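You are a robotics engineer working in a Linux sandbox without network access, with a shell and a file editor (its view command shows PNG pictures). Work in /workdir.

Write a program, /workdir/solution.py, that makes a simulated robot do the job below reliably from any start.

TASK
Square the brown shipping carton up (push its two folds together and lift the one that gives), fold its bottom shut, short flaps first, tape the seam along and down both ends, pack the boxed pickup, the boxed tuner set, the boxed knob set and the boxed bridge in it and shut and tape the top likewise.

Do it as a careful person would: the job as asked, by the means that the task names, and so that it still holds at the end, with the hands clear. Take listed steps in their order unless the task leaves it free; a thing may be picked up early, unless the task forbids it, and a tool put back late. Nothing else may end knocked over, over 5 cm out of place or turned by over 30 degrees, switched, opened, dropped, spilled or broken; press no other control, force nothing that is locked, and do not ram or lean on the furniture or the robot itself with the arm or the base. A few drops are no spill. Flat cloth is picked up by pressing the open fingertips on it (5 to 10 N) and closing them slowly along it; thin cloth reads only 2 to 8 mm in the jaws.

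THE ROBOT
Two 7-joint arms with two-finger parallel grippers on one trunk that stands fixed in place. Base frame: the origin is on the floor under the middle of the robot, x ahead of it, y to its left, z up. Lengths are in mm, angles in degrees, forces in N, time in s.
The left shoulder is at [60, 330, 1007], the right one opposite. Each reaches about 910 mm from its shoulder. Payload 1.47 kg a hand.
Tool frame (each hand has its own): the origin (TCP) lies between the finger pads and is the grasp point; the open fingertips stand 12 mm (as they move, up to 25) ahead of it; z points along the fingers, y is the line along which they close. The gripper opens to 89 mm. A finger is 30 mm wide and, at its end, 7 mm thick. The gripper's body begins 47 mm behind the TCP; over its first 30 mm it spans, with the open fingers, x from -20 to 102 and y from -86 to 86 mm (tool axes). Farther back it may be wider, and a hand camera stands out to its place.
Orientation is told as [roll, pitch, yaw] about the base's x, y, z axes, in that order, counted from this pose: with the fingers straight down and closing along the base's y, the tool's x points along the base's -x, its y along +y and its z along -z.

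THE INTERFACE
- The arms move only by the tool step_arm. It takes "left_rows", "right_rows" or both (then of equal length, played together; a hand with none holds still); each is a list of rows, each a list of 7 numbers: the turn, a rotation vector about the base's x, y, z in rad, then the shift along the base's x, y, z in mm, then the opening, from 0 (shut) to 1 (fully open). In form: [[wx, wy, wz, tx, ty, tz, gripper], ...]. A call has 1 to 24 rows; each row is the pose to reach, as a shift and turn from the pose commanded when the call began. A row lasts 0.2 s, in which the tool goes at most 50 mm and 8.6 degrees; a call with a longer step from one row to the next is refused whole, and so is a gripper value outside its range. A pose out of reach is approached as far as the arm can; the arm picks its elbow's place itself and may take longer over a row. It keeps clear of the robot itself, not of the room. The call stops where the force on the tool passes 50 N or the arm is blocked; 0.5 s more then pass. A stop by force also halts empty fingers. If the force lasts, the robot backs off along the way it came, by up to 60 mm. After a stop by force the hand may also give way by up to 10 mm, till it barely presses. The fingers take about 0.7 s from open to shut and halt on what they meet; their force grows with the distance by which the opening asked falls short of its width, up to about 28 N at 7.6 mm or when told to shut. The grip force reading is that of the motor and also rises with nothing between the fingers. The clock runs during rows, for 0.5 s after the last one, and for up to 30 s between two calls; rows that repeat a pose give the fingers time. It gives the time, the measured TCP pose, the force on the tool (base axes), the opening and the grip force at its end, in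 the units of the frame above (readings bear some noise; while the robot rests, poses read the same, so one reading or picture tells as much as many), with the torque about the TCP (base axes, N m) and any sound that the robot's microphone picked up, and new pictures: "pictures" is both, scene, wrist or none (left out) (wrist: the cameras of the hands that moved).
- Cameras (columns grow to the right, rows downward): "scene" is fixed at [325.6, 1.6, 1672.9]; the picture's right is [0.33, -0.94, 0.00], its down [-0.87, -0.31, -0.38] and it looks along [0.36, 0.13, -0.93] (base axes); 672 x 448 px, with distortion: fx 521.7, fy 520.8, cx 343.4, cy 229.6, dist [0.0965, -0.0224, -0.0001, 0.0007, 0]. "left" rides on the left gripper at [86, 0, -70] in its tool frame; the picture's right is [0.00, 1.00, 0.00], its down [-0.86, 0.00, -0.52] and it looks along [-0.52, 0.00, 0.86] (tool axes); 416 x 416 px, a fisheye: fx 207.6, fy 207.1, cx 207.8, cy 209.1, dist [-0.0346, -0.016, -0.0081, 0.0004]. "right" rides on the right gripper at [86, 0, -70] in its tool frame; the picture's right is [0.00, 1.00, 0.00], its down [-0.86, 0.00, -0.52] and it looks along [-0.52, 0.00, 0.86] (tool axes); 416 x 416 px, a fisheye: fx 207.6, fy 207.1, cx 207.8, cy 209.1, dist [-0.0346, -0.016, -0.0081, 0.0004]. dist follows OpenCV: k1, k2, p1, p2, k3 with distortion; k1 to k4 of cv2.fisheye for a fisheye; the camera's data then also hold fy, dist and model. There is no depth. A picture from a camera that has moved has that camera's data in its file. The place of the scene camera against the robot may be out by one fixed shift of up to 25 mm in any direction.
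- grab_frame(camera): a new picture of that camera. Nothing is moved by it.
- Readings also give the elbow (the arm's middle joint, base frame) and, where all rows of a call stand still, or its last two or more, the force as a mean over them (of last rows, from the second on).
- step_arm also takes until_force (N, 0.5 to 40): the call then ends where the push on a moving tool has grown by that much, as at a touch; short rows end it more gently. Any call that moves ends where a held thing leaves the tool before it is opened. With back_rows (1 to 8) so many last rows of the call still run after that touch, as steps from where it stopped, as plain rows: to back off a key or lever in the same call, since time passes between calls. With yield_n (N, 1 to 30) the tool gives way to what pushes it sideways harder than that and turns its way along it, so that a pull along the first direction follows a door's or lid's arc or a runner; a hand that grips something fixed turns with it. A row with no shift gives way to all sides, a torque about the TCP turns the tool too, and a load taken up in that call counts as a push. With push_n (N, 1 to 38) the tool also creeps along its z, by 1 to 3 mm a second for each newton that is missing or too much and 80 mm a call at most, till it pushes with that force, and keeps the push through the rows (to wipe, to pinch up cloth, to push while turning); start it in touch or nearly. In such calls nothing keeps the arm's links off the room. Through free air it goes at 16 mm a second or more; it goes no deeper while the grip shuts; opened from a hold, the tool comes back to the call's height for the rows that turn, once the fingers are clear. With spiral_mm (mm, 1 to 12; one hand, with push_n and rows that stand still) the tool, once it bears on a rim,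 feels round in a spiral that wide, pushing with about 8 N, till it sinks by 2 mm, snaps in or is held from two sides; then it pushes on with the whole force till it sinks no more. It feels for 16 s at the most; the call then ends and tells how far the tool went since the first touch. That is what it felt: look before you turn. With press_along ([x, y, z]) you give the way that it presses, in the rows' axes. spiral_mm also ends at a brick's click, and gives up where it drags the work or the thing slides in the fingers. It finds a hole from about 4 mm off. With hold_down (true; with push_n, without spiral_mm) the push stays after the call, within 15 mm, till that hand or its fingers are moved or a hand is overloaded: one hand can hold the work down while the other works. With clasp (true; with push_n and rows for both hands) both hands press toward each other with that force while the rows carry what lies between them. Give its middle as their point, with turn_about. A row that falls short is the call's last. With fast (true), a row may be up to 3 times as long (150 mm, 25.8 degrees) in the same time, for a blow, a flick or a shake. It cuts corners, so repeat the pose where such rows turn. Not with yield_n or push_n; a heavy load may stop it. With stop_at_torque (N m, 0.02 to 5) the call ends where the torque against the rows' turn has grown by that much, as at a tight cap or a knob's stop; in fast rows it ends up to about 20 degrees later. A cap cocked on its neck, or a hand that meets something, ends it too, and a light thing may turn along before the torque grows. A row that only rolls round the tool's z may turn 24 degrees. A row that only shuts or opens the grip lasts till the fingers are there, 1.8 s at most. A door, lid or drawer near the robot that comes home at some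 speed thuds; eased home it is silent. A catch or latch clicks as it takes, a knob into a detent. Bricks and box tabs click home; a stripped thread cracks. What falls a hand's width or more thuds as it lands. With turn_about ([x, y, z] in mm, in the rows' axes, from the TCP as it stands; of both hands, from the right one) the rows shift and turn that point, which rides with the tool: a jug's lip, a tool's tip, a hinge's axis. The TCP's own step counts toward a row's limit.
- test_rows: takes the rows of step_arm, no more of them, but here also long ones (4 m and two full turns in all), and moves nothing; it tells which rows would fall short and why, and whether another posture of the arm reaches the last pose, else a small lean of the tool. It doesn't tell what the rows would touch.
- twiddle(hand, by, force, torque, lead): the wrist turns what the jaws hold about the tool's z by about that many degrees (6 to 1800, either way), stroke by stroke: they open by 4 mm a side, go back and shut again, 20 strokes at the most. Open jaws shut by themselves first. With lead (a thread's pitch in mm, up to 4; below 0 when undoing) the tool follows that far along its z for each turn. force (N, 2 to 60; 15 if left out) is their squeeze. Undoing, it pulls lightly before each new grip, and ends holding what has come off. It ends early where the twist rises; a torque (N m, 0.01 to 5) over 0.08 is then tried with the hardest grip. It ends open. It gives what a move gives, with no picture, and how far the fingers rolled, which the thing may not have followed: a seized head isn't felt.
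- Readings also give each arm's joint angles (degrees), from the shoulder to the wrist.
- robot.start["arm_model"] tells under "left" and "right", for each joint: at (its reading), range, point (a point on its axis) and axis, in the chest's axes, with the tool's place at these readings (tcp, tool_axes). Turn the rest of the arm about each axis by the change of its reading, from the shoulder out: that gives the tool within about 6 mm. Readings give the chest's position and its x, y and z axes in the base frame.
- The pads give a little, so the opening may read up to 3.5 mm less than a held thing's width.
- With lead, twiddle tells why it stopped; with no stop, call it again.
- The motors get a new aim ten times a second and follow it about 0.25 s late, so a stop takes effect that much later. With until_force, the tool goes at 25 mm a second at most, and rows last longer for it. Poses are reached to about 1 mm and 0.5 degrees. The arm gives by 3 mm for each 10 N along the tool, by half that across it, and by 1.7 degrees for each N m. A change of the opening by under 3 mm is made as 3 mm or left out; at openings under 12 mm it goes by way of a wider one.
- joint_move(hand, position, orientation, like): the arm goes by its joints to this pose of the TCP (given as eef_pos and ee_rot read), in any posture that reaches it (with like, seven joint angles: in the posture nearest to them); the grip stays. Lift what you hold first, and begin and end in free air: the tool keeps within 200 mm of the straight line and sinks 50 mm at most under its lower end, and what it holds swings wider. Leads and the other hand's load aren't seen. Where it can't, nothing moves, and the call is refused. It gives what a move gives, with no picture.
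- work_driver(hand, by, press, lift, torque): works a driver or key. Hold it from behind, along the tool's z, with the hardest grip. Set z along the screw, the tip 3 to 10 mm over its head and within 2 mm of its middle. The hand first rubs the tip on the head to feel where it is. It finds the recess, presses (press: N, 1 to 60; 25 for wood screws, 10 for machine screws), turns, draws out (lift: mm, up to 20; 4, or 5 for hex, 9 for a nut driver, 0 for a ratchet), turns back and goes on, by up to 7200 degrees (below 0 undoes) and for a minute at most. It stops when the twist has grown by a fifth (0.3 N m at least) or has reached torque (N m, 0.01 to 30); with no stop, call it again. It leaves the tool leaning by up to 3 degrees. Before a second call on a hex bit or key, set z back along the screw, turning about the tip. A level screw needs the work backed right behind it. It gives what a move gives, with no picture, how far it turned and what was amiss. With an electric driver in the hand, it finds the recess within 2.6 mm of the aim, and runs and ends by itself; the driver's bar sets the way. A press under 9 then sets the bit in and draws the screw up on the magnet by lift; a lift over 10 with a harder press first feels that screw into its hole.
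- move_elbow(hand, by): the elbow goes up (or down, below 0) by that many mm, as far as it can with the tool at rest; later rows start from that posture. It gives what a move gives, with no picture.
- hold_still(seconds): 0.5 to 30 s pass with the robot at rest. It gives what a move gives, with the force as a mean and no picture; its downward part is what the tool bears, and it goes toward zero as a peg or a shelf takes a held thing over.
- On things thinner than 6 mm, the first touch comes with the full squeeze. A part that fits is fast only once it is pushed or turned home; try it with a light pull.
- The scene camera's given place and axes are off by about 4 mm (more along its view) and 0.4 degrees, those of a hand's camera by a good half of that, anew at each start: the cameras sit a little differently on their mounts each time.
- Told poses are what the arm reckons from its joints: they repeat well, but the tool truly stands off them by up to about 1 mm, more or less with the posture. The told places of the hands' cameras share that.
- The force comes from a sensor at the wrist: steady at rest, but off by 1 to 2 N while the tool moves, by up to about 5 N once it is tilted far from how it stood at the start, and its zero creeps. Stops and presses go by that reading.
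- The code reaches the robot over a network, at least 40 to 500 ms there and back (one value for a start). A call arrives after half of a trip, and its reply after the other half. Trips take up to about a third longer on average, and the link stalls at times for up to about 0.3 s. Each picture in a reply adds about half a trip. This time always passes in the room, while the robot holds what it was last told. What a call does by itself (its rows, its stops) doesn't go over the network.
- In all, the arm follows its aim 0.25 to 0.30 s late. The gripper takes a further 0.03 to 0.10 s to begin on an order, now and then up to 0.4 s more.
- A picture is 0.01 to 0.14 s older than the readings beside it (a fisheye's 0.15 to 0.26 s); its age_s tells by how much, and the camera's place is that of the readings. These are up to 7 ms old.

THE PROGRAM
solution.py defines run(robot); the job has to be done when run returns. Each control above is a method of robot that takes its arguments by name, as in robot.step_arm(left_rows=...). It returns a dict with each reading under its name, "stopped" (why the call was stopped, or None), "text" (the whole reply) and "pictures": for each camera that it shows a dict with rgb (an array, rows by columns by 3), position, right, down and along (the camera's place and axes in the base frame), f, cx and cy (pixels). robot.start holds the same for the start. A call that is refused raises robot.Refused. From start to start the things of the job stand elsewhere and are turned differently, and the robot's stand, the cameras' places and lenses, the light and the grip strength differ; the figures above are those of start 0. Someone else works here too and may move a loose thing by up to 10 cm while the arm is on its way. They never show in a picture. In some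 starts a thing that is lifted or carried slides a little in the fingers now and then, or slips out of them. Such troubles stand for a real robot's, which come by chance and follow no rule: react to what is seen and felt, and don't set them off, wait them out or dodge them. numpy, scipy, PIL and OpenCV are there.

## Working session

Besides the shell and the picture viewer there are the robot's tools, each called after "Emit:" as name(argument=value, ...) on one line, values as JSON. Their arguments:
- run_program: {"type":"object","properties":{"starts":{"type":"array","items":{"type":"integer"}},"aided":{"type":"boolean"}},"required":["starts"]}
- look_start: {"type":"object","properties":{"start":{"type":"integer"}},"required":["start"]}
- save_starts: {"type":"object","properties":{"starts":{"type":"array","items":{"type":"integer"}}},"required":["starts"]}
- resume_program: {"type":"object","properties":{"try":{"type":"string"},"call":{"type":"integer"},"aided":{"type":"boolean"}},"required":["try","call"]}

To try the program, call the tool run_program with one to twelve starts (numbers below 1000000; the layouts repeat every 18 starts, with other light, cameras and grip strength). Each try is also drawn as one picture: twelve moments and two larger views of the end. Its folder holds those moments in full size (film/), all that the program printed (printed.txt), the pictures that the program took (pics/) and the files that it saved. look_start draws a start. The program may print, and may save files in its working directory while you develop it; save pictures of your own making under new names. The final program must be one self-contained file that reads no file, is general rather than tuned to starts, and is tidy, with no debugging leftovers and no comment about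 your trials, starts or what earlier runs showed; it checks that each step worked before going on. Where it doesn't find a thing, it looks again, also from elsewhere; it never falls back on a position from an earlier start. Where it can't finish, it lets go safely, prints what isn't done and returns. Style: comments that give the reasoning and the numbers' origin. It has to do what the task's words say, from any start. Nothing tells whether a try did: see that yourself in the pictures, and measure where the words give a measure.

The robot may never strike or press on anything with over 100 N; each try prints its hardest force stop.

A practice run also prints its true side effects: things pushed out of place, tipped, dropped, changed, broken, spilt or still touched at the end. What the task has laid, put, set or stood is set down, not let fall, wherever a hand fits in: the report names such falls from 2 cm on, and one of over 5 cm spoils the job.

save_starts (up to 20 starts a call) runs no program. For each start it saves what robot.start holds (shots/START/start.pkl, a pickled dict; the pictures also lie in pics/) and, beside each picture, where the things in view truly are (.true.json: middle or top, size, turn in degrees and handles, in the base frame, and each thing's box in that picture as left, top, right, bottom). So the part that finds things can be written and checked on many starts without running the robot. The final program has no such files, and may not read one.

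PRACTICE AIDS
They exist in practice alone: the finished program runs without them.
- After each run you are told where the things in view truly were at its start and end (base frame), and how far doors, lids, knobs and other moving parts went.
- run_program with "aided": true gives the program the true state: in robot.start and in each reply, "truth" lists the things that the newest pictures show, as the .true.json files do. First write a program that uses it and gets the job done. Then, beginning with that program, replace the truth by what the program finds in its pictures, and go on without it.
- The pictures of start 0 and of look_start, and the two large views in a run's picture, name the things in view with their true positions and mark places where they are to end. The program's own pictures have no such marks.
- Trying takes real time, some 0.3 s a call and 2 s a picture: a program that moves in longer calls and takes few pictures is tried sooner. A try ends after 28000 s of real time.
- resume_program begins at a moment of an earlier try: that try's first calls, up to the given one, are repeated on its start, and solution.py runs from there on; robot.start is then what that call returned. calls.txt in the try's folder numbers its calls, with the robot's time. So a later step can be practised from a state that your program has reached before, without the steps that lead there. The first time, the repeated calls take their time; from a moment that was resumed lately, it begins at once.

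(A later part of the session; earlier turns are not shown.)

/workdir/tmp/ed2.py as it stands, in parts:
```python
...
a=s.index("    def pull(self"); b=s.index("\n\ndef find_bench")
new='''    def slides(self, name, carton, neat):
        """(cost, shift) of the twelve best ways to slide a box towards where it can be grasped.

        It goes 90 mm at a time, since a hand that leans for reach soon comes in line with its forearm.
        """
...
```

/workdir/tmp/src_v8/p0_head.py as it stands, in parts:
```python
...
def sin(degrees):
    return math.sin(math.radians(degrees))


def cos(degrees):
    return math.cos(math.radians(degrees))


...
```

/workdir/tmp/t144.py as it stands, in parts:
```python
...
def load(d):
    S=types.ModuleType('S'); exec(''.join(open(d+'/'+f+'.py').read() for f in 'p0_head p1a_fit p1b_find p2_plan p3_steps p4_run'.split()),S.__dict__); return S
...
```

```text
truly, at the start (base frame, mm): boxed pickup middle [640.0, 157.0, 758.0], turned 39.0 degrees; brown shipping carton inside top [508.0, -37.0, 818.0], turned -83.0 degrees; boxed tuner set middle [772.0, 50.0, 757.0], turned 0.0 degrees; boxed knob set middle [758.0, -42.0, 755.0], turned 152.0 degrees; boxed bridge middle [770.0, -293.0, 754.0], turned 107.0 degrees; brown shipping carton back bottom flap middle [484.0, -191.0, 751.0], turned to 0.0 degrees (shut 90.0, open 0.0); brown shipping carton left bottom flap middle [464.0, -12.0, 748.0], turned to 0.0 degrees (shut 90.0, open 0.0); brown shipping carton left wall middle [548.0, -1.0, 748.0], turned to 2.0 degrees (shut 90.0, open 0.0); brown shipping carton back wall middle [572.0, -180.0, 751.0], turned to 178.0 degrees (shut 90.0, open 0.0); brown shipping carton front bottom flap middle [464.0, -43.0, 742.0],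 turned to 0.0 degrees (shut 90.0, open 0.0); red tape gun middle [556.0, -345.0, 769.0], turned -8.0 degrees; brown shipping carton left top flap middle [632.0, 10.0, 748.0], turned to 0.0 degrees (shut 90.0, open 0.0); brown shipping carton back top flap middle [660.0, -168.0, 751.0], turned to 0.0 degrees (shut 90.0, open 0.0); wound copper coil middle [655.0, 350.0, 746.0], turned -90.0 degrees; brown shipping carton front top flap middle [640.0, -20.0, 742.0], turned to 0.0 degrees (shut 90.0, open 0.0); flat ceramic magnet middle [705.0, 350.0, 743.0], turned -90.0 degrees
truly, at the end (base frame, mm): brown shipping carton middle [518.0, 48.0, 792.0], turned -14.0 degrees; brown shipping carton right top flap middle [567.0, -44.0, 839.0], turned to 90.0 degrees (shut 90.0, open 0.0); brown shipping carton back top flap middle [492.0, -65.0, 843.0], turned to 90.2 degrees (shut 90.0, open 0.0); brown shipping carton right wall middle [604.0, -53.0, 792.0], turned to 89.0 degrees (shut 90.0, open 0.0); brown shipping carton left top flap middle [434.0, -9.0, 839.0], turned to 90.0 degrees (shut 90.0, open 0.0); brown shipping carton left wall middle [397.0, -1.0, 792.0], turned to 89.0 degrees (shut 90.0, open 0.0); brown shipping carton front top flap middle [508.0, 11.0, 843.0], turned to 90.3 degrees (shut 90.0, open 0.0); brown shipping carton back wall middle [482.0, -102.0, 792.0], turned to 91.0 degrees (shut 90.0, open 0.0); red tape gun middle [555.0, -345.0, 769.0], turned -7.0 degrees; carton leaflet middle [967.0, -101.0, 873.0], turned -82.0 degrees
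truly, parts that move: brown shipping carton back bottom flap turns from 90 (shut) to 0 (open) degrees: 0 at the start, -1.2 to 90.3 on the way, 90 at the end; brown shipping carton left bottom flap turns from 90 (shut) to 0 (open) degrees: 0 at the start, 0 to 126.5 on the way, 89.7 at the end; brown shipping carton left wall turns from 90 (shut) to 0 (open) degrees: 2 at the start, 2 to 135 on the way, 89 at the end; brown shipping carton back wall turns from 90 (shut) to 0 (open) degrees: 178 at the start, 45 to 178 on the way, 91 at the end; brown shipping carton front bottom flap turns from 90 (shut) to 0 (open) degrees: 0 at the start, -2 to 90.3 on the way, 90 at the end; brown shipping carton left top flap turns from 90 (shut) to 0 (open) degrees: 0 at the start, 0 to 110.2 on the way, 90 at the end; brown shipping carton back top flap turns from 90 (shut) to 0 (open) degrees: 0 at the start, -1.5 to 90.3 on the way, 90.2 at the end; brown shipping carton front top flap turns from 90 (shut) to 0 (open) degrees: 0 at the start, 0 to 90.3 on the way, 90.3 at the end
Trying to pack the tuner set: the tuner set is no longer where it was.
Trying to pack the bridge: the bridge left the right hand.

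start 588: the program ran to its end; ended at 793 s after 446 calls; force stops 0; side effects: none; picture: runs/103_start588/film.png
truly, at the start (base frame, mm): brown shipping carton middle [514.0, 2.0, 742.0], turned -91.0 degrees; boxed pickup middle [462.0, 179.0, 758.0], turned -64.0 degrees; brown shipping carton inside top [469.0, 3.0, 818.0], turned -91.0 degrees; boxed tuner set middle [742.0, 54.0, 757.0], turned -7.0 degrees; boxed knob set middle [764.0, 165.0, 755.0], turned -137.0 degrees; boxed bridge middle [778.0, -106.0, 754.0], turned 68.0 degrees; brown shipping carton back bottom flap middle [422.0, -146.0, 751.0], turned to 0.0 degrees (shut 90.0, open 0.0); brown shipping carton back wall middle [511.0, -148.0, 751.0], turned to 178.0 degrees (shut 90.0, open 0.0); wound copper coil middle [605.0, 350.0, 746.0], turned -90.0 degrees; flat ceramic magnet middle [655.0, 350.0, 743.0], turned -90.0 degrees; brown shipping carton front bottom flap middle [425.0, 4.0, 742.0], turned to 0.0 degrees (shut 90.0, open 0.0); brown shipping carton left bottom flap middle [429.0, 34.0, 748.0], turned to 0.0 degrees (shut 90.0, open 0.0); brown shipping carton back top flap middle [600.0, -149.0, 751.0], turned to 0.0 degrees (shut 90.0, open 0.0); brown shipping carton left wall middle [514.0, 32.0, 748.0], turned to 2.0 degrees (shut 90.0, open 0.0); brown shipping carton left top flap middle [599.0, 31.0, 748.0], turned to 0.0 degrees (shut 90.0, open 0.0); brown shipping carton front top flap middle [602.0, 1.0, 742.0], turned to 0.0 degrees (shut 90.0, open 0.0)
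truly, at the end (base frame, mm): brown shipping carton middle [506.0, 56.0, 792.0], turned -12.0 degrees; brown shipping carton right top flap middle [561.0, -36.0, 839.0], turned to 90.0 degrees (shut 90.0, open 0.0); brown shipping carton back top flap middle [489.0, -58.0, 843.0], turned to 90.3 degrees (shut 90.0, open 0.0); brown shipping carton right wall middle [598.0, -42.0, 792.0], turned to 87.5 degrees (shut 90.0, open 0.0); brown shipping carton left top flap middle [427.0, -5.0, 839.0], turned to 90.0 degrees (shut 90.0, open 0.0); brown shipping carton left wall middle [389.0, 2.0, 792.0], turned to 87.5 degrees (shut 90.0, open 0.0); brown shipping carton front top flap middle [498.0, 18.0, 843.0], turned to 90.3 degrees (shut 90.0, open 0.0); brown shipping carton back wall middle [481.0, -96.0, 792.0], turned to 92.5 degrees (shut 90.0, open 0.0); red tape gun middle [598.0, -381.0, 769.0], turned 4.0 degrees; carton leaflet middle [960.0, -92.0, 873.0], turned -85.0 degrees
truly, parts that move: brown shipping carton back bottom flap turns from 90 (shut) to 0 (open) degrees: 0 at the start, -1.3 to 90.3 on the way, 90 at the end; brown shipping carton back wall turns from 90 (shut) to 0 (open) degrees: 178 at the start, 45 to 178 on the way, 92.5 at the end; brown shipping carton front bottom flap turns from 90 (shut) to 0 (open) degrees: 0 at the start, -1.5 to 90.3 on the way, 90 at the end; brown shipping carton left bottom flap turns from 90 (shut) to 0 (open) degrees: 0 at the start, 0 to 125.3 on the way, 89.7 at the end; brown shipping carton back top flap turns from 90 (shut) to 0 (open) degrees: 0 at the start, -0.8 to 90.3 on the way, 90.3 at the end; brown shipping carton left wall turns from 90 (shut) to 0 (open) degrees: 2 at the start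, 2 to 135 on the way, 87.5 at the end; brown shipping carton left top flap turns from 90 (shut) to 0 (open) degrees: 0 at the start, 0 to 110.3 on the way, 90 at the end; brown shipping carton front top flap turns from 90 (shut) to 0 (open) degrees: 0 at the start, -0.7 to 90.3 on the way, 90.3 at the end
Trying to pack the knob set: the knob set left the left hand.
Trying to tape the top: the gun has slid in the jaws.

start 589: the program ran to its end; ended at 628 s after 345 calls; force stops 0; side effects: none; picture: runs/103_start589/film.png
truly, at the start (base frame, mm): boxed pickup middle [668.0, 209.0, 758.0], turned -90.0 degrees; brown shipping carton inside top [437.0, 99.0, 818.0], turned -95.0 degrees; boxed tuner set middle [670.0, 69.0, 757.0], turned -102.0 degrees; boxed knob set middle [658.0, -58.0, 755.0], turned 115.0 degrees; boxed bridge middle [736.0, -169.0, 754.0], turned 46.0 degrees; brown shipping carton back wall middle [469.0, -54.0, 751.0], turned to 178.0 degrees (shut 90.0, open 0.0); brown shipping carton left wall middle [484.0, 125.0, 748.0], turned to 2.0 degrees (shut 90.0, open 0.0); brown shipping carton back bottom flap middle [381.0, -47.0, 751.0], turned to 0.0 degrees (shut 90.0, open 0.0); brown shipping carton left bottom flap middle [400.0, 132.0, 748.0], turned to 0.0 degrees (shut 90.0, open 0.0); brown shipping carton back top flap middle [558.0, -61.0, 751.0], turned to 0.0 degrees (shut 90.0, open 0.0); brown shipping carton left top flap middle [569.0, 118.0, 748.0], turned to 0.0 degrees (shut 90.0, open 0.0); brown shipping carton front bottom flap middle [393.0, 103.0, 742.0], turned to 0.0 degrees (shut 90.0, open 0.0); brown shipping carton front top flap middle [570.0, 88.0, 742.0], turned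 to 0.0 degrees (shut 90.0, open 0.0); red tape gun middle [544.0, -302.0, 769.0], turned -1.0 degrees; wound copper coil middle [605.0, 400.0, 746.0], turned -90.0 degrees; flat ceramic magnet middle [655.0, 400.0, 743.0], turned -90.0 degrees
truly, at the end (base frame, mm): brown shipping carton middle [457.0, 155.0, 792.0], turned -7.0 degrees; brown shipping carton right top flap middle [518.0, 68.0, 839.0], turned to 90.0 degrees (shut 90.0, open 0.0); brown shipping carton back top flap middle [448.0, 40.0, 843.0], turned to 90.2 degrees (shut 90.0, open 0.0); brown shipping carton right wall middle [556.0, 65.0, 792.0], turned to 87.7 degrees (shut 90.0, open 0.0); brown shipping carton left top flap middle [382.0, 88.0, 839.0], turned to 90.0 degrees (shut 90.0, open 0.0); brown shipping carton left wall middle [344.0, 92.0, 792.0], turned to 87.7 degrees (shut 90.0, open 0.0); brown shipping carton front top flap middle [452.0, 117.0, 843.0], turned to 90.3 degrees (shut 90.0, open 0.0); brown shipping carton back wall middle [443.0, 2.0, 792.0], turned to 92.3 degrees (shut 90.0, open 0.0); red tape gun middle [542.0, -302.0, 769.0], turned -1.0 degrees; carton leaflet middle [938.0, -94.0, 873.0], turned -83.0 degrees
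truly, parts that move: brown shipping carton back wall turns from 90 (shut) to 0 (open) degrees: 178 at the start, 45 to 178 on the way, 92.3 at the end; brown shipping carton left wall turns from 90 (shut) to 0 (open) degrees: 2 at the start, 2 to 135 on the way, 87.7 at the end; brown shipping carton back bottom flap turns from 90 (shut) to 0 (open) degrees: 0 at the start, -0.1 to 90.3 on the way, 90 at the end; brown shipping carton left bottom flap turns from 90 (shut) to 0 (open) degrees: 0 at the start, 0 to 123.4 on the way, 89.7 at the end; brown shipping carton back top flap turns from 90 (shut) to 0 (open) degrees: 0 at the start, -1.1 to 90.3 on the way, 90.2 at the end; brown shipping carton left top flap turns from 90 (shut) to 0 (open) degrees: 0 at the start, 0 to 109.6 on the way, 90 at the end; brown shipping carton front bottom flap turns from 90 (shut) to 0 (open) degrees: 0 at the start, 0 to 90.3 on the way, 90 at the end; brown shipping carton front top flap turns from 90 (shut) to 0 (open) degrees: 0 at the start, 0 to 90.3 on the way, 90.3 at the end

start 590: the program ran to its end; ended at 656 s after 367 calls; force stops 0; side effects: none; picture: runs/103_start590/film.png
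truly, at the start (base frame, mm): boxed pickup middle [705.0, 253.0, 758.0], turned -5.0 degrees; brown shipping carton inside top [484.0, 194.0, 818.0], turned -114.0 degrees; boxed tuner set middle [712.0, -35.0, 757.0], turned -177.0 degrees; boxed knob set middle [775.0, 82.0, 755.0], turned -47.0 degrees; boxed bridge middle [749.0, -136.0, 754.0], turned 140.0 degrees; brown shipping carton left bottom flap middle [459.0, 238.0, 748.0], turned to 0.0 degrees (shut 90.0, open 0.0); brown shipping carton front bottom flap middle [444.0, 212.0, 742.0], turned to 0.0 degrees (shut 90.0, open 0.0); brown shipping carton left wall middle [537.0, 204.0, 748.0], turned to 2.0 degrees (shut 90.0, open 0.0); wound copper coil middle [605.0, 500.0, 746.0], turned -90.0 degrees; brown shipping carton left top flap middle [615.0, 170.0, 748.0], turned to 0.0 degrees (shut 90.0, open 0.0); flat ceramic magnet middle [655.0, 500.0, 743.0], turned -90.0 degrees; brown shipping carton front top flap middle [607.0, 140.0, 742.0], turned to 0.0 degrees (shut 90.0, open 0.0); brown shipping carton back bottom flap middle [384.0, 74.0, 751.0], turned to 0.0 degrees (shut 90.0, open 0.0); brown shipping carton back wall middle [465.0, 39.0, 751.0], turned to 178.0 degrees (shut 90.0, open 0.0); brown shipping carton right bottom flap middle [375.0, 45.0, 744.0], turned to -0.0 degrees (shut 90.0, open 0.0); brass baseplate middle [620.0, 630.0, 749.0], turned -90.0 degrees
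truly, at the end (base frame, mm): brown shipping carton middle [460.0, 147.0, 792.0], turned -7.0 degrees; brown shipping carton right top flap middle [521.0, 61.0, 839.0], turned to 89.9 degrees (shut 90.0, open 0.0); brown shipping carton back top flap middle [451.0, 32.0, 843.0], turned to 90.1 degrees (shut 90.0, open 0.0); brown shipping carton right wall middle [559.0, 57.0, 792.0], turned to 87.6 degrees (shut 90.0, open 0.0); brown shipping carton left top flap middle [385.0, 81.0, 839.0], turned to 89.9 degrees (shut 90.0, open 0.0); brown shipping carton left wall middle [347.0, 84.0, 792.0], turned to 87.6 degrees (shut 90.0, open 0.0); brown shipping carton front top flap middle [455.0, 110.0, 843.0], turned to 90.2 degrees (shut 90.0, open 0.0); brown shipping carton back wall middle [447.0, -6.0, 792.0], turned to 92.4 degrees (shut 90.0, open 0.0); red tape gun middle [487.0, -223.0, 769.0], turned 5.0 degrees; carton leaflet middle [948.0, 98.0, 873.0], turned -94.0 degrees
truly, parts that move: brown shipping carton left bottom flap turns from 90 (shut) to 0 (open) degrees: 0 at the start, 0 to 124.2 on the way, 89.7 at the end; brown shipping carton front bottom flap turns from 90 (shut) to 0 (open) degrees: 0 at the start, -0.4 to 90.3 on the way, 90 at the end; brown shipping carton left wall turns from 90 (shut) to 0 (open) degrees: 2 at the start, 2 to 135 on the way, 87.6 at the end; brown shipping carton left top flap turns from 90 (shut) to 0 (open) degrees: 0 at the start, -0.1 to 110.3 on the way, 89.9 at the end; brown shipping carton front top flap turns from 90 (shut) to 0 (open) degrees: 0 at the start, -0.5 to 90.2 on the way, 90.2 at the end; brown shipping carton back bottom flap turns from 90 (shut) to 0 (open) degrees: 0 at the start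, -0.3 to 90.3 on the way, 90 at the end; brown shipping carton back wall turns from 90 (shut) to 0 (open) degrees: 178 at the start, 45 to 178 on the way, 92.4 at the end; brown shipping carton right bottom flap turns from 90 (shut) to 0 (open) degrees: -0 at the start, -0 to 123.4 on the way, 89.7 at the end

start 591: the program ran to its end; ended at 743 s after 383 calls; force stops 0; side effects: none; picture: runs/103_start591/film.png
truly, at the start (base frame, mm): boxed pickup middle [587.0, 227.0, 758.0], turned -99.0 degrees; brown shipping carton inside top [528.0, 37.0, 818.0], turned -96.0 degrees; boxed tuner set middle [713.0, 159.0, 757.0], turned 161.0 degrees; boxed knob set middle [758.0, -66.0, 755.0], turned 126.0 degrees; boxed bridge middle [754.0, -226.0, 754.0], turned 87.0 degrees; brown shipping carton back bottom flap middle [468.0, -107.0, 751.0], turned to 0.0 degrees (shut 90.0, open 0.0); brown shipping carton left bottom flap middle [491.0, 71.0, 748.0], turned to 0.0 degrees (shut 90.0, open 0.0); wound copper coil middle [605.0, 400.0, 746.0], turned -90.0 degrees; brown shipping carton back wall middle [556.0, -117.0, 751.0], turned to 178.0 degrees (shut 90.0, open 0.0); brown shipping carton left wall middle [576.0, 62.0, 748.0], turned to 2.0 degrees (shut 90.0, open 0.0); brown shipping carton front bottom flap middle [484.0, 42.0, 742.0], turned to 0.0 degrees (shut 90.0, open 0.0); flat ceramic magnet middle [655.0, 400.0, 743.0], turned -90.0 degrees; red tape gun middle [550.0, -334.0, 769.0], turned -5.0 degrees; brown shipping carton back top flap middle [644.0, -127.0, 751.0], turned to 0.0 degrees (shut 90.0, open 0.0); brown shipping carton left top flap middle [660.0, 52.0, 748.0], turned to 0.0 degrees (shut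 90.0, open 0.0); brass baseplate middle [620.0, 530.0, 749.0], turned -90.0 degrees
truly, at the end (base frame, mm): brown shipping carton middle [515.0, 106.0, 792.0], turned -7.0 degrees; brown shipping carton right top flap middle [576.0, 21.0, 839.0], turned to 90.0 degrees (shut 90.0, open 0.0); brown shipping carton back top flap middle [506.0, -9.0, 843.0], turned to 90.3 degrees (shut 90.0, open 0.0); brown shipping carton right wall middle [614.0, 17.0, 792.0], turned to 88.2 degrees (shut 90.0, open 0.0); brown shipping carton left top flap middle [440.0, 39.0, 839.0], turned to 90.0 degrees (shut 90.0, open 0.0); brown shipping carton left wall middle [402.0, 43.0, 792.0], turned to 88.2 degrees (shut 90.0, open 0.0); brown shipping carton front top flap middle [510.0, 69.0, 843.0], turned to 90.3 degrees (shut 90.0, open 0.0); brown shipping carton back wall middle [501.0, -47.0, 792.0], turned to 91.8 degrees (shut 90.0, open 0.0); carton leaflet middle [935.0, -7.0, 873.0], turned -84.0 degrees; red tape gun middle [549.0, -335.0, 769.0], turned -4.0 degrees
truly, parts that move: brown shipping carton back bottom flap turns from 90 (shut) to 0 (open) degrees: 0 at the start, -0.1 to 90.3 on the way, 90 at the end; brown shipping carton left bottom flap turns from 90 (shut) to 0 (open) degrees: 0 at the start, 0 to 123.2 on the way, 89.7 at the end; brown shipping carton back wall turns from 90 (shut) to 0 (open) degrees: 178 at the start, 45 to 178 on the way, 91.8 at the end; brown shipping carton left wall turns from 90 (shut) to 0 (open) degrees: 2 at the start, 2 to 135 on the way, 88.2 at the end; brown shipping carton front bottom flap turns from 90 (shut) to 0 (open) degrees: 0 at the start, 0 to 90.3 on the way, 90 at the end; brown shipping carton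 back top flap turns from 90 (shut) to 0 (open) degrees: 0 at the start, -1.4 to 90.3 on the way, 90.3 at the end; brown shipping carton left top flap turns from 90 (shut) to 0 (open) degrees: 0 at the start, 0 to 108 on the way, 90 at the end; brown shipping carton front top flap turns from 90 (shut) to 0 (open) degrees: 0 at the start, -1.1 to 90.3 on the way, 90.3 at the end

start 592: the program ran to its end; ended at 815 s after 436 calls; force stops 0; side effects: none; picture: runs/103_start592/film.png
truly, at the start (base frame, mm): boxed pickup middle [678.0, 92.0, 758.0], turned -100.0 degrees; brown shipping carton inside top [590.0, -99.0, 818.0], turned -94.0 degrees; boxed tuner set middle [801.0, -31.0, 757.0], turned -91.0 degrees; boxed knob set middle [812.0, -165.0, 755.0], turned -103.0 degrees; boxed bridge middle [777.0, -304.0, 754.0], turned -92.0 degrees; brown shipping carton back bottom flap middle [535.0, -246.0, 751.0], turned to 0.0 degrees (shut 90.0, open 0.0); brown shipping carton back wall middle [624.0, -252.0, 751.0], turned to 178.0 degrees (shut 90.0, open 0.0); brown shipping carton front bottom flap middle [546.0, -96.0, 742.0], turned to 0.0 degrees (shut 90.0, open 0.0); red tape gun middle [662.0, -428.0, 769.0], turned -1.0 degrees; brown shipping carton back top flap middle [713.0, -258.0, 751.0], turned to 0.0 degrees (shut 90.0, open 0.0); brown shipping carton left bottom flap middle [552.0, -67.0, 748.0], turned to 0.0 degrees (shut 90.0, open 0.0); brown shipping carton left wall middle [636.0, -72.0, 748.0], turned to 2.0 degrees (shut 90.0, open 0.0); brown shipping carton front top flap middle [723.0, -109.0, 742.0], turned to 0.0 degrees (shut 90.0, open 0.0); wound copper coil middle [705.0, 300.0, 746.0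], turned -90.0 degrees; brown shipping carton left top flap middle [721.0, -78.0, 748.0], turned to 0.0 degrees (shut 90.0, open 0.0)
truly, at the end (base frame, mm): brown shipping carton middle [564.0, 26.0, 792.0], turned -6.0 degrees; brown shipping carton right top flap middle [625.0, -58.0, 839.0], turned to 90.0 degrees (shut 90.0, open 0.0); brown shipping carton back top flap middle [554.0, -89.0, 843.0], turned to 90.2 degrees (shut 90.0, open 0.0); brown shipping carton right wall middle [663.0, -62.0, 792.0], turned to 88.8 degrees (shut 90.0, open 0.0); brown shipping carton left top flap middle [489.0, -43.0, 839.0], turned to 90.0 degrees (shut 90.0, open 0.0); brown shipping carton left wall middle [451.0, -39.0, 792.0], turned to 88.8 degrees (shut 90.0, open 0.0); brown shipping carton front top flap middle [560.0, -12.0, 843.0], turned to 90.3 degrees (shut 90.0, open 0.0); brown shipping carton back wall middle [550.0, -127.0, 792.0], turned to 91.2 degrees (shut 90.0, open 0.0); carton leaflet middle [957.0, -85.0, 873.0], turned -89.0 degrees; red tape gun middle [664.0, -429.0, 769.0], turned 3.0 degrees
truly, parts that move: brown shipping carton back bottom flap turns from 90 (shut) to 0 (open) degrees: 0 at the start, -1.1 to 90.3 on the way, 90 at the end; brown shipping carton back wall turns from 90 (shut) to 0 (open) degrees: 178 at the start, 45 to 178 on the way, 91.2 at the end; brown shipping carton front bottom flap turns from 90 (shut) to 0 (open) degrees: 0 at the start, -1.1 to 90.3 on the way, 90 at the end; brown shipping carton back top flap turns from 90 (shut) to 0 (open) degrees: 0 at the start, -0.6 to 90.3 on the way, 90.2 at the end; brown shipping carton left bottom flap turns from 90 (shut) to 0 (open) degrees: 0 at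 the start, 0 to 121.7 on the way, 89.7 at the end; brown shipping carton left wall turns from 90 (shut) to 0 (open) degrees: 2 at the start, 2 to 135 on the way, 88.8 at the end; brown shipping carton front top flap turns from 90 (shut) to 0 (open) degrees: 0 at the start, -0.8 to 90.3 on the way, 90.3 at the end; brown shipping carton left top flap turns from 90 (shut) to 0 (open) degrees: 0 at the start, 0 to 108.7 on the way, 90 at the end
Trying to tape the top: the gun has slid in the jaws.
```

```bash
cd /workdir && cat tmp/audit.py | head -40; ./py tmp/audit.py 103
```

```text
"""Montage per run: bottom seam, bottom ends, packed contents, top seam, top ends."""
import sys,glob,json,numpy as np
from PIL import Image, ImageDraw
rows=[]
for d in sorted(sum((glob.glob('/workdir/runs/%s*'%r) for r in sys.argv[1:]),[])):
    P=[]
    for f in sorted(glob.glob(d+'/pics/*.json'), key=lambda f:int(f.split('/')[-1].split('_')[0])):
        if 'scene' in f or 'true' in f: continue
        j=json.load(open(f)); P.append((f[:-5]+'.png',np.array(j['position']),np.array(j['along'])))
    def far(z): return [i for i,(f,p,a) in enumerate(P) if abs(p[2]-z)<2 and abs(a[2]+0.86)<0.02 and a[0]<-0.15 and abs(a[1])>0.2]
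    b,t=far(866+52.75+60+70),far(792.75+52.75+60+70)
    row=[]
    for idx in (b,t):
        if idx:
            i=idx[-1]; row+= [P[i-1][0],P[i][0],P[min(i+1,len(P)-1)][0]]
    # packed contents: the last look from both sides before the short top flaps are folded
    looks=[i for i,(f,p,a) in enumerate(P) if b and i>b[-1] and abs(p[2]-(792.75+215+70*0.906-86*0.4226))<3]
    first=[i for i in looks if i>b[-1]+8]
    if first: row.insert(3,P[first[0]][0])
    print(d,b,t,len(P))
    rows.append((d,row))
W=Image.new('RGB',(230*7,230*len(rows)))
for j,(d,r) in enumerate(rows):
    for i,f in enumerate(r): W.paste(Image.open(f).crop((68,40,348,320)).resize((230,230)),(230*i,230*j))
    ImageDraw.Draw(W).text((2,230*j+2),d.split('/')[-1],fill='yellow')
W.save('tmp/a.png')
/workdir/runs/103_start581 [30] [99] 101
/workdir/runs/103_start582 [34] [103] 105
/workdir/runs/103_start583 [34] [104] 106
/workdir/runs/103_start584 [34] [100] 102
/workdir/runs/103_start585 [30] [88] 90
/workdir/runs/103_start586 [38] [99] 101
/workdir/runs/103_start587 [34] [112] 114
/workdir/runs/103_start588 [34] [114] 116
/workdir/runs/103_start589 [30] [84] 86
/workdir/runs/103_start590 [34] [] 93
/workdir/runs/103_start591 [34] [97] 99
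/workdir/runs/103_start592 [34] [112] 114
```

View /workdir/tmp/a.png

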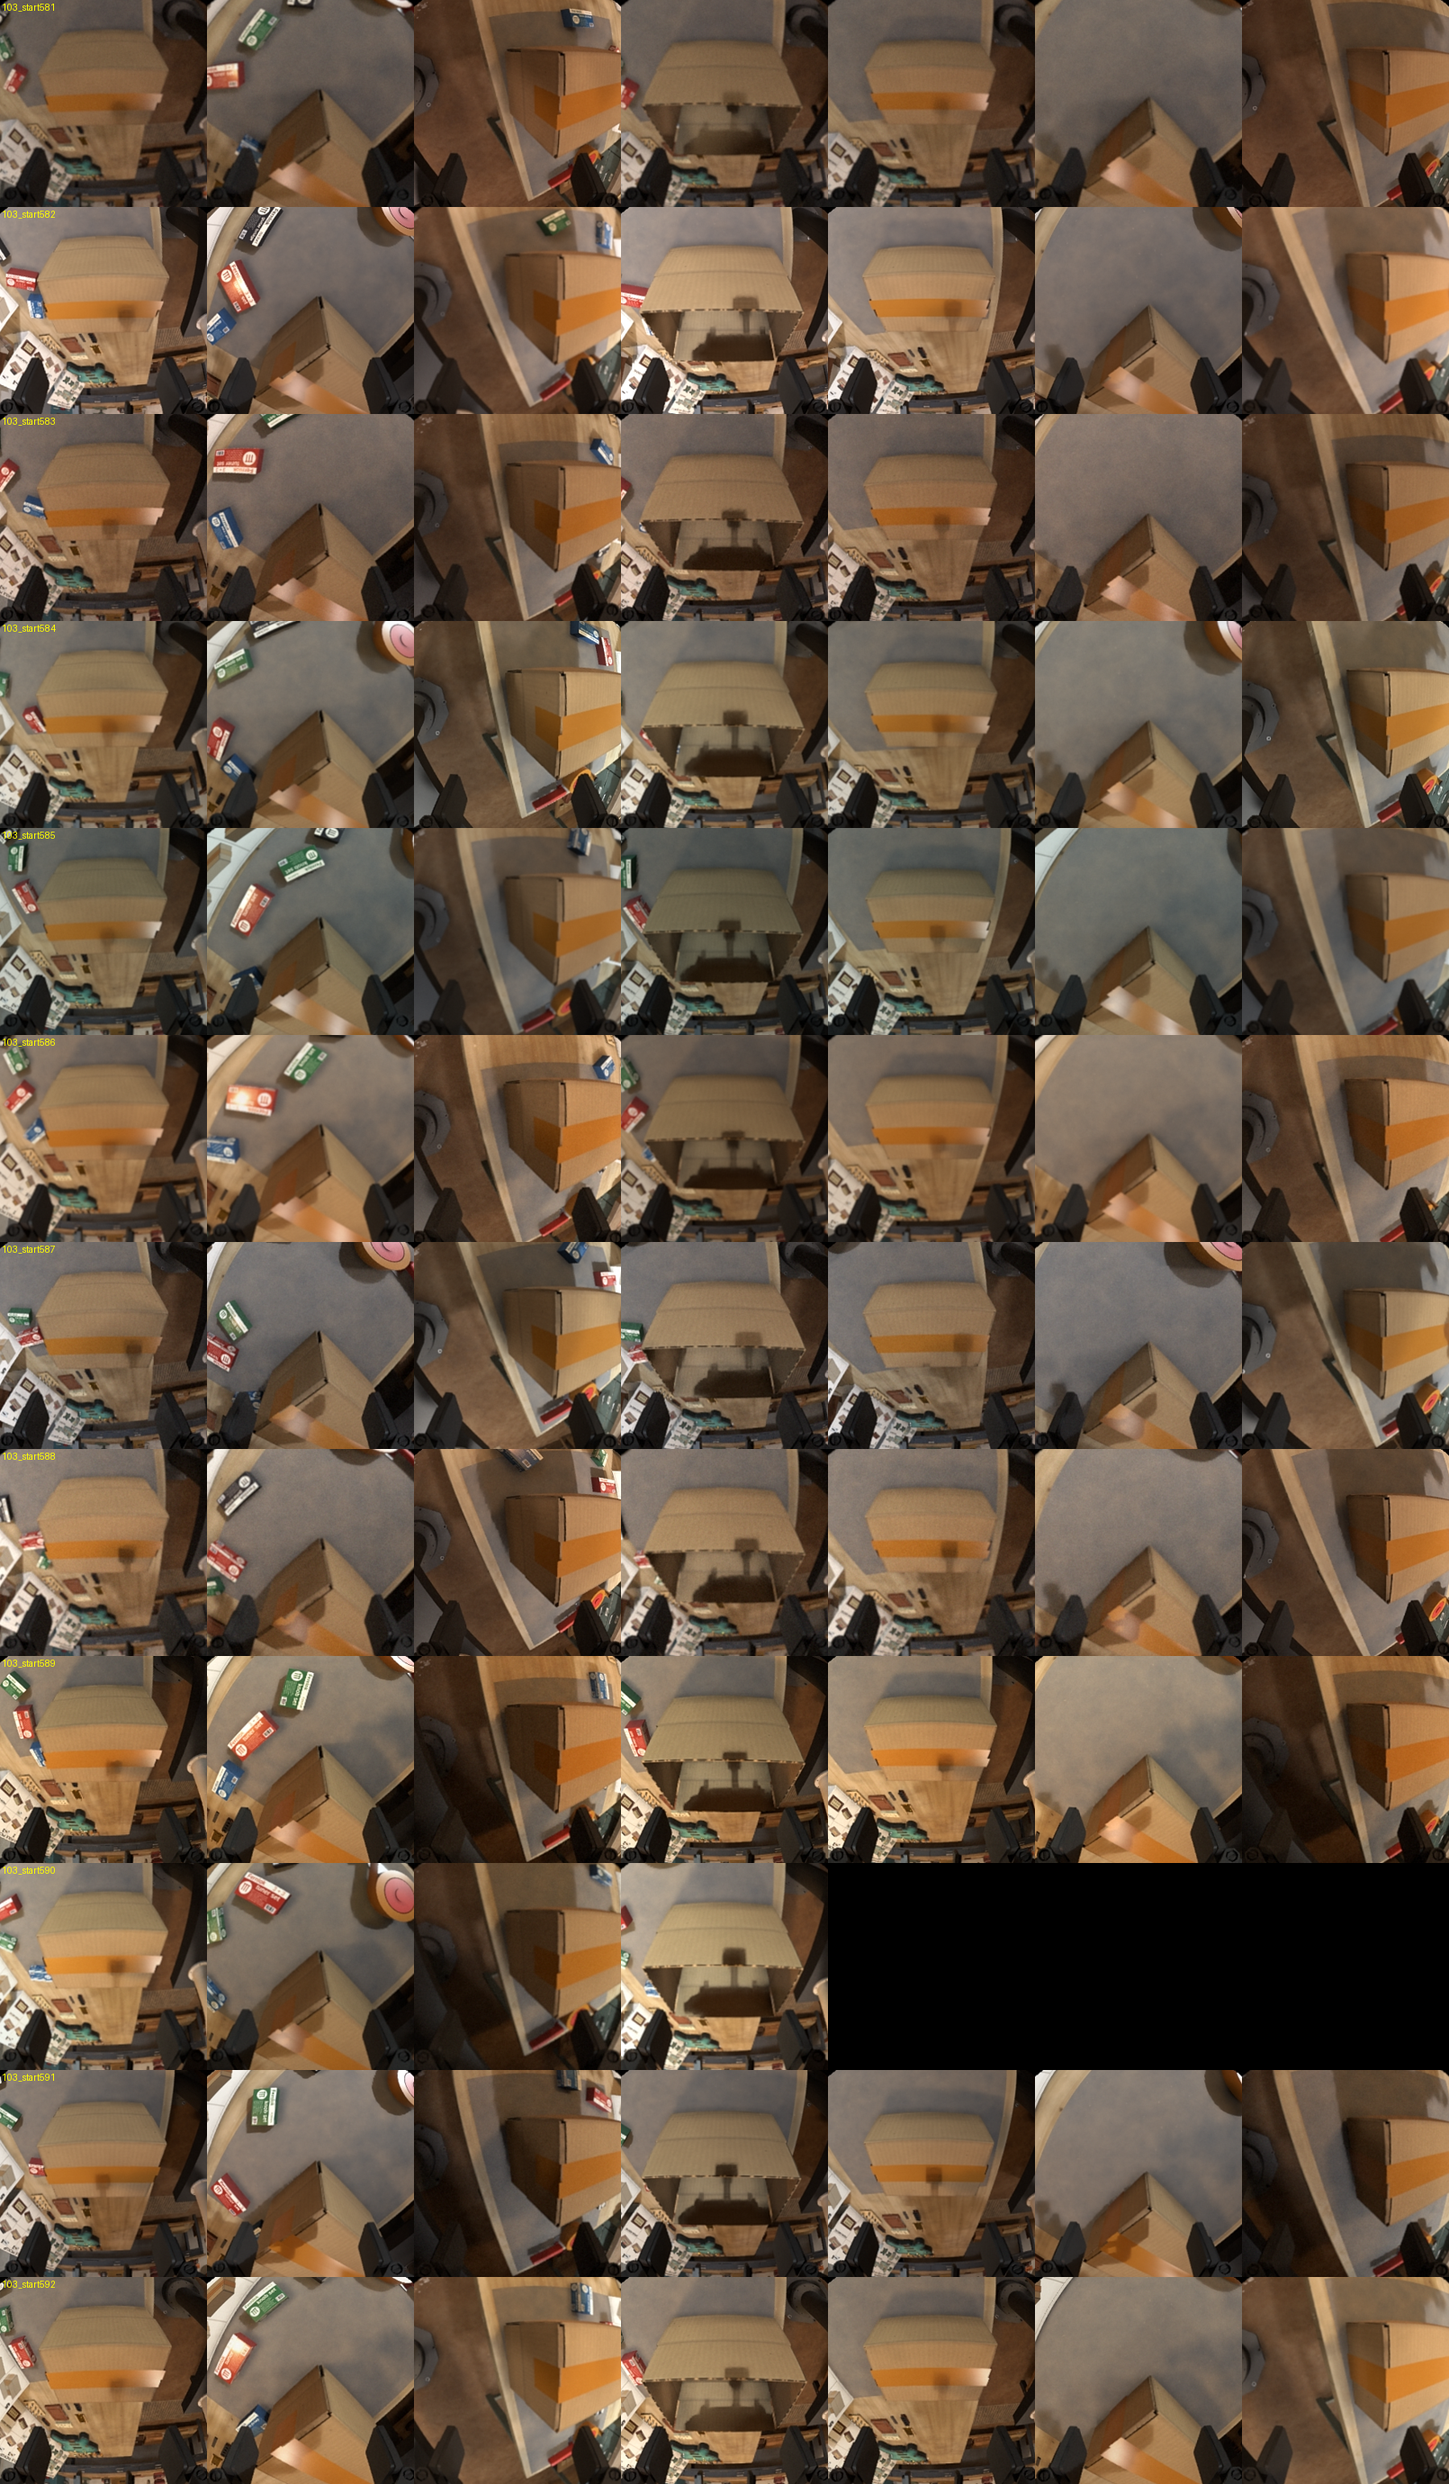

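```bash
cd /workdir && cat > tmp/audit2.py <<'EOF'
"""Per run: the two views after the last box is set, and the last three pictures."""
import sys,glob,json,numpy as np
from PIL import Image, ImageDraw
rows=[]
for d in sorted(sum((glob.glob('/workdir/runs/%s*'%r) for r in sys.argv[1:]),[])):
    P=[]
    for f in sorted(glob.glob(d+'/pics/*.json'), key=lambda f:int(f.split('/')[-1].split('_')[0])):
        if 'scene' in f or 'true' in f: continue
        j=json.load(open(f)); P.append((f[:-5]+'.png',np.array(j['position']),np.array(j['along'])))
    # the parked hand's camera marks the packing pictures
    z=792.75+230+70*np.cos(np.radians(20))-86*np.sin(np.radians(20))
    parked=[i for i,(f,p,a) in enumerate(P) if abs(p[2]-z)<2.5]
    i=parked[-1]; other=i+1 if 'left' in P[i][0] else i-1
    rows.append((d,[P[other][0]]+[p[0] for p in P[-3:]]))
n=(len(rows)+1)//2
W=Image.new('RGB',(200*8,200*n))
for j,(d,r) in enumerate(rows):
    for i,f in enumerate(r): W.paste(Image.open(f).crop((68,60,348,340)).resize((200,200)),(200*(i+4*(j//n)),200*(j%n)))
    ImageDraw.Draw(W).text((2+800*(j//n),200*(j%n)+2),d.split('/')[-1],fill='yellow')
W.save('tmp/a.png')
EOF
./py tmp/audit2.py 103
```

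```text
(no output)
```

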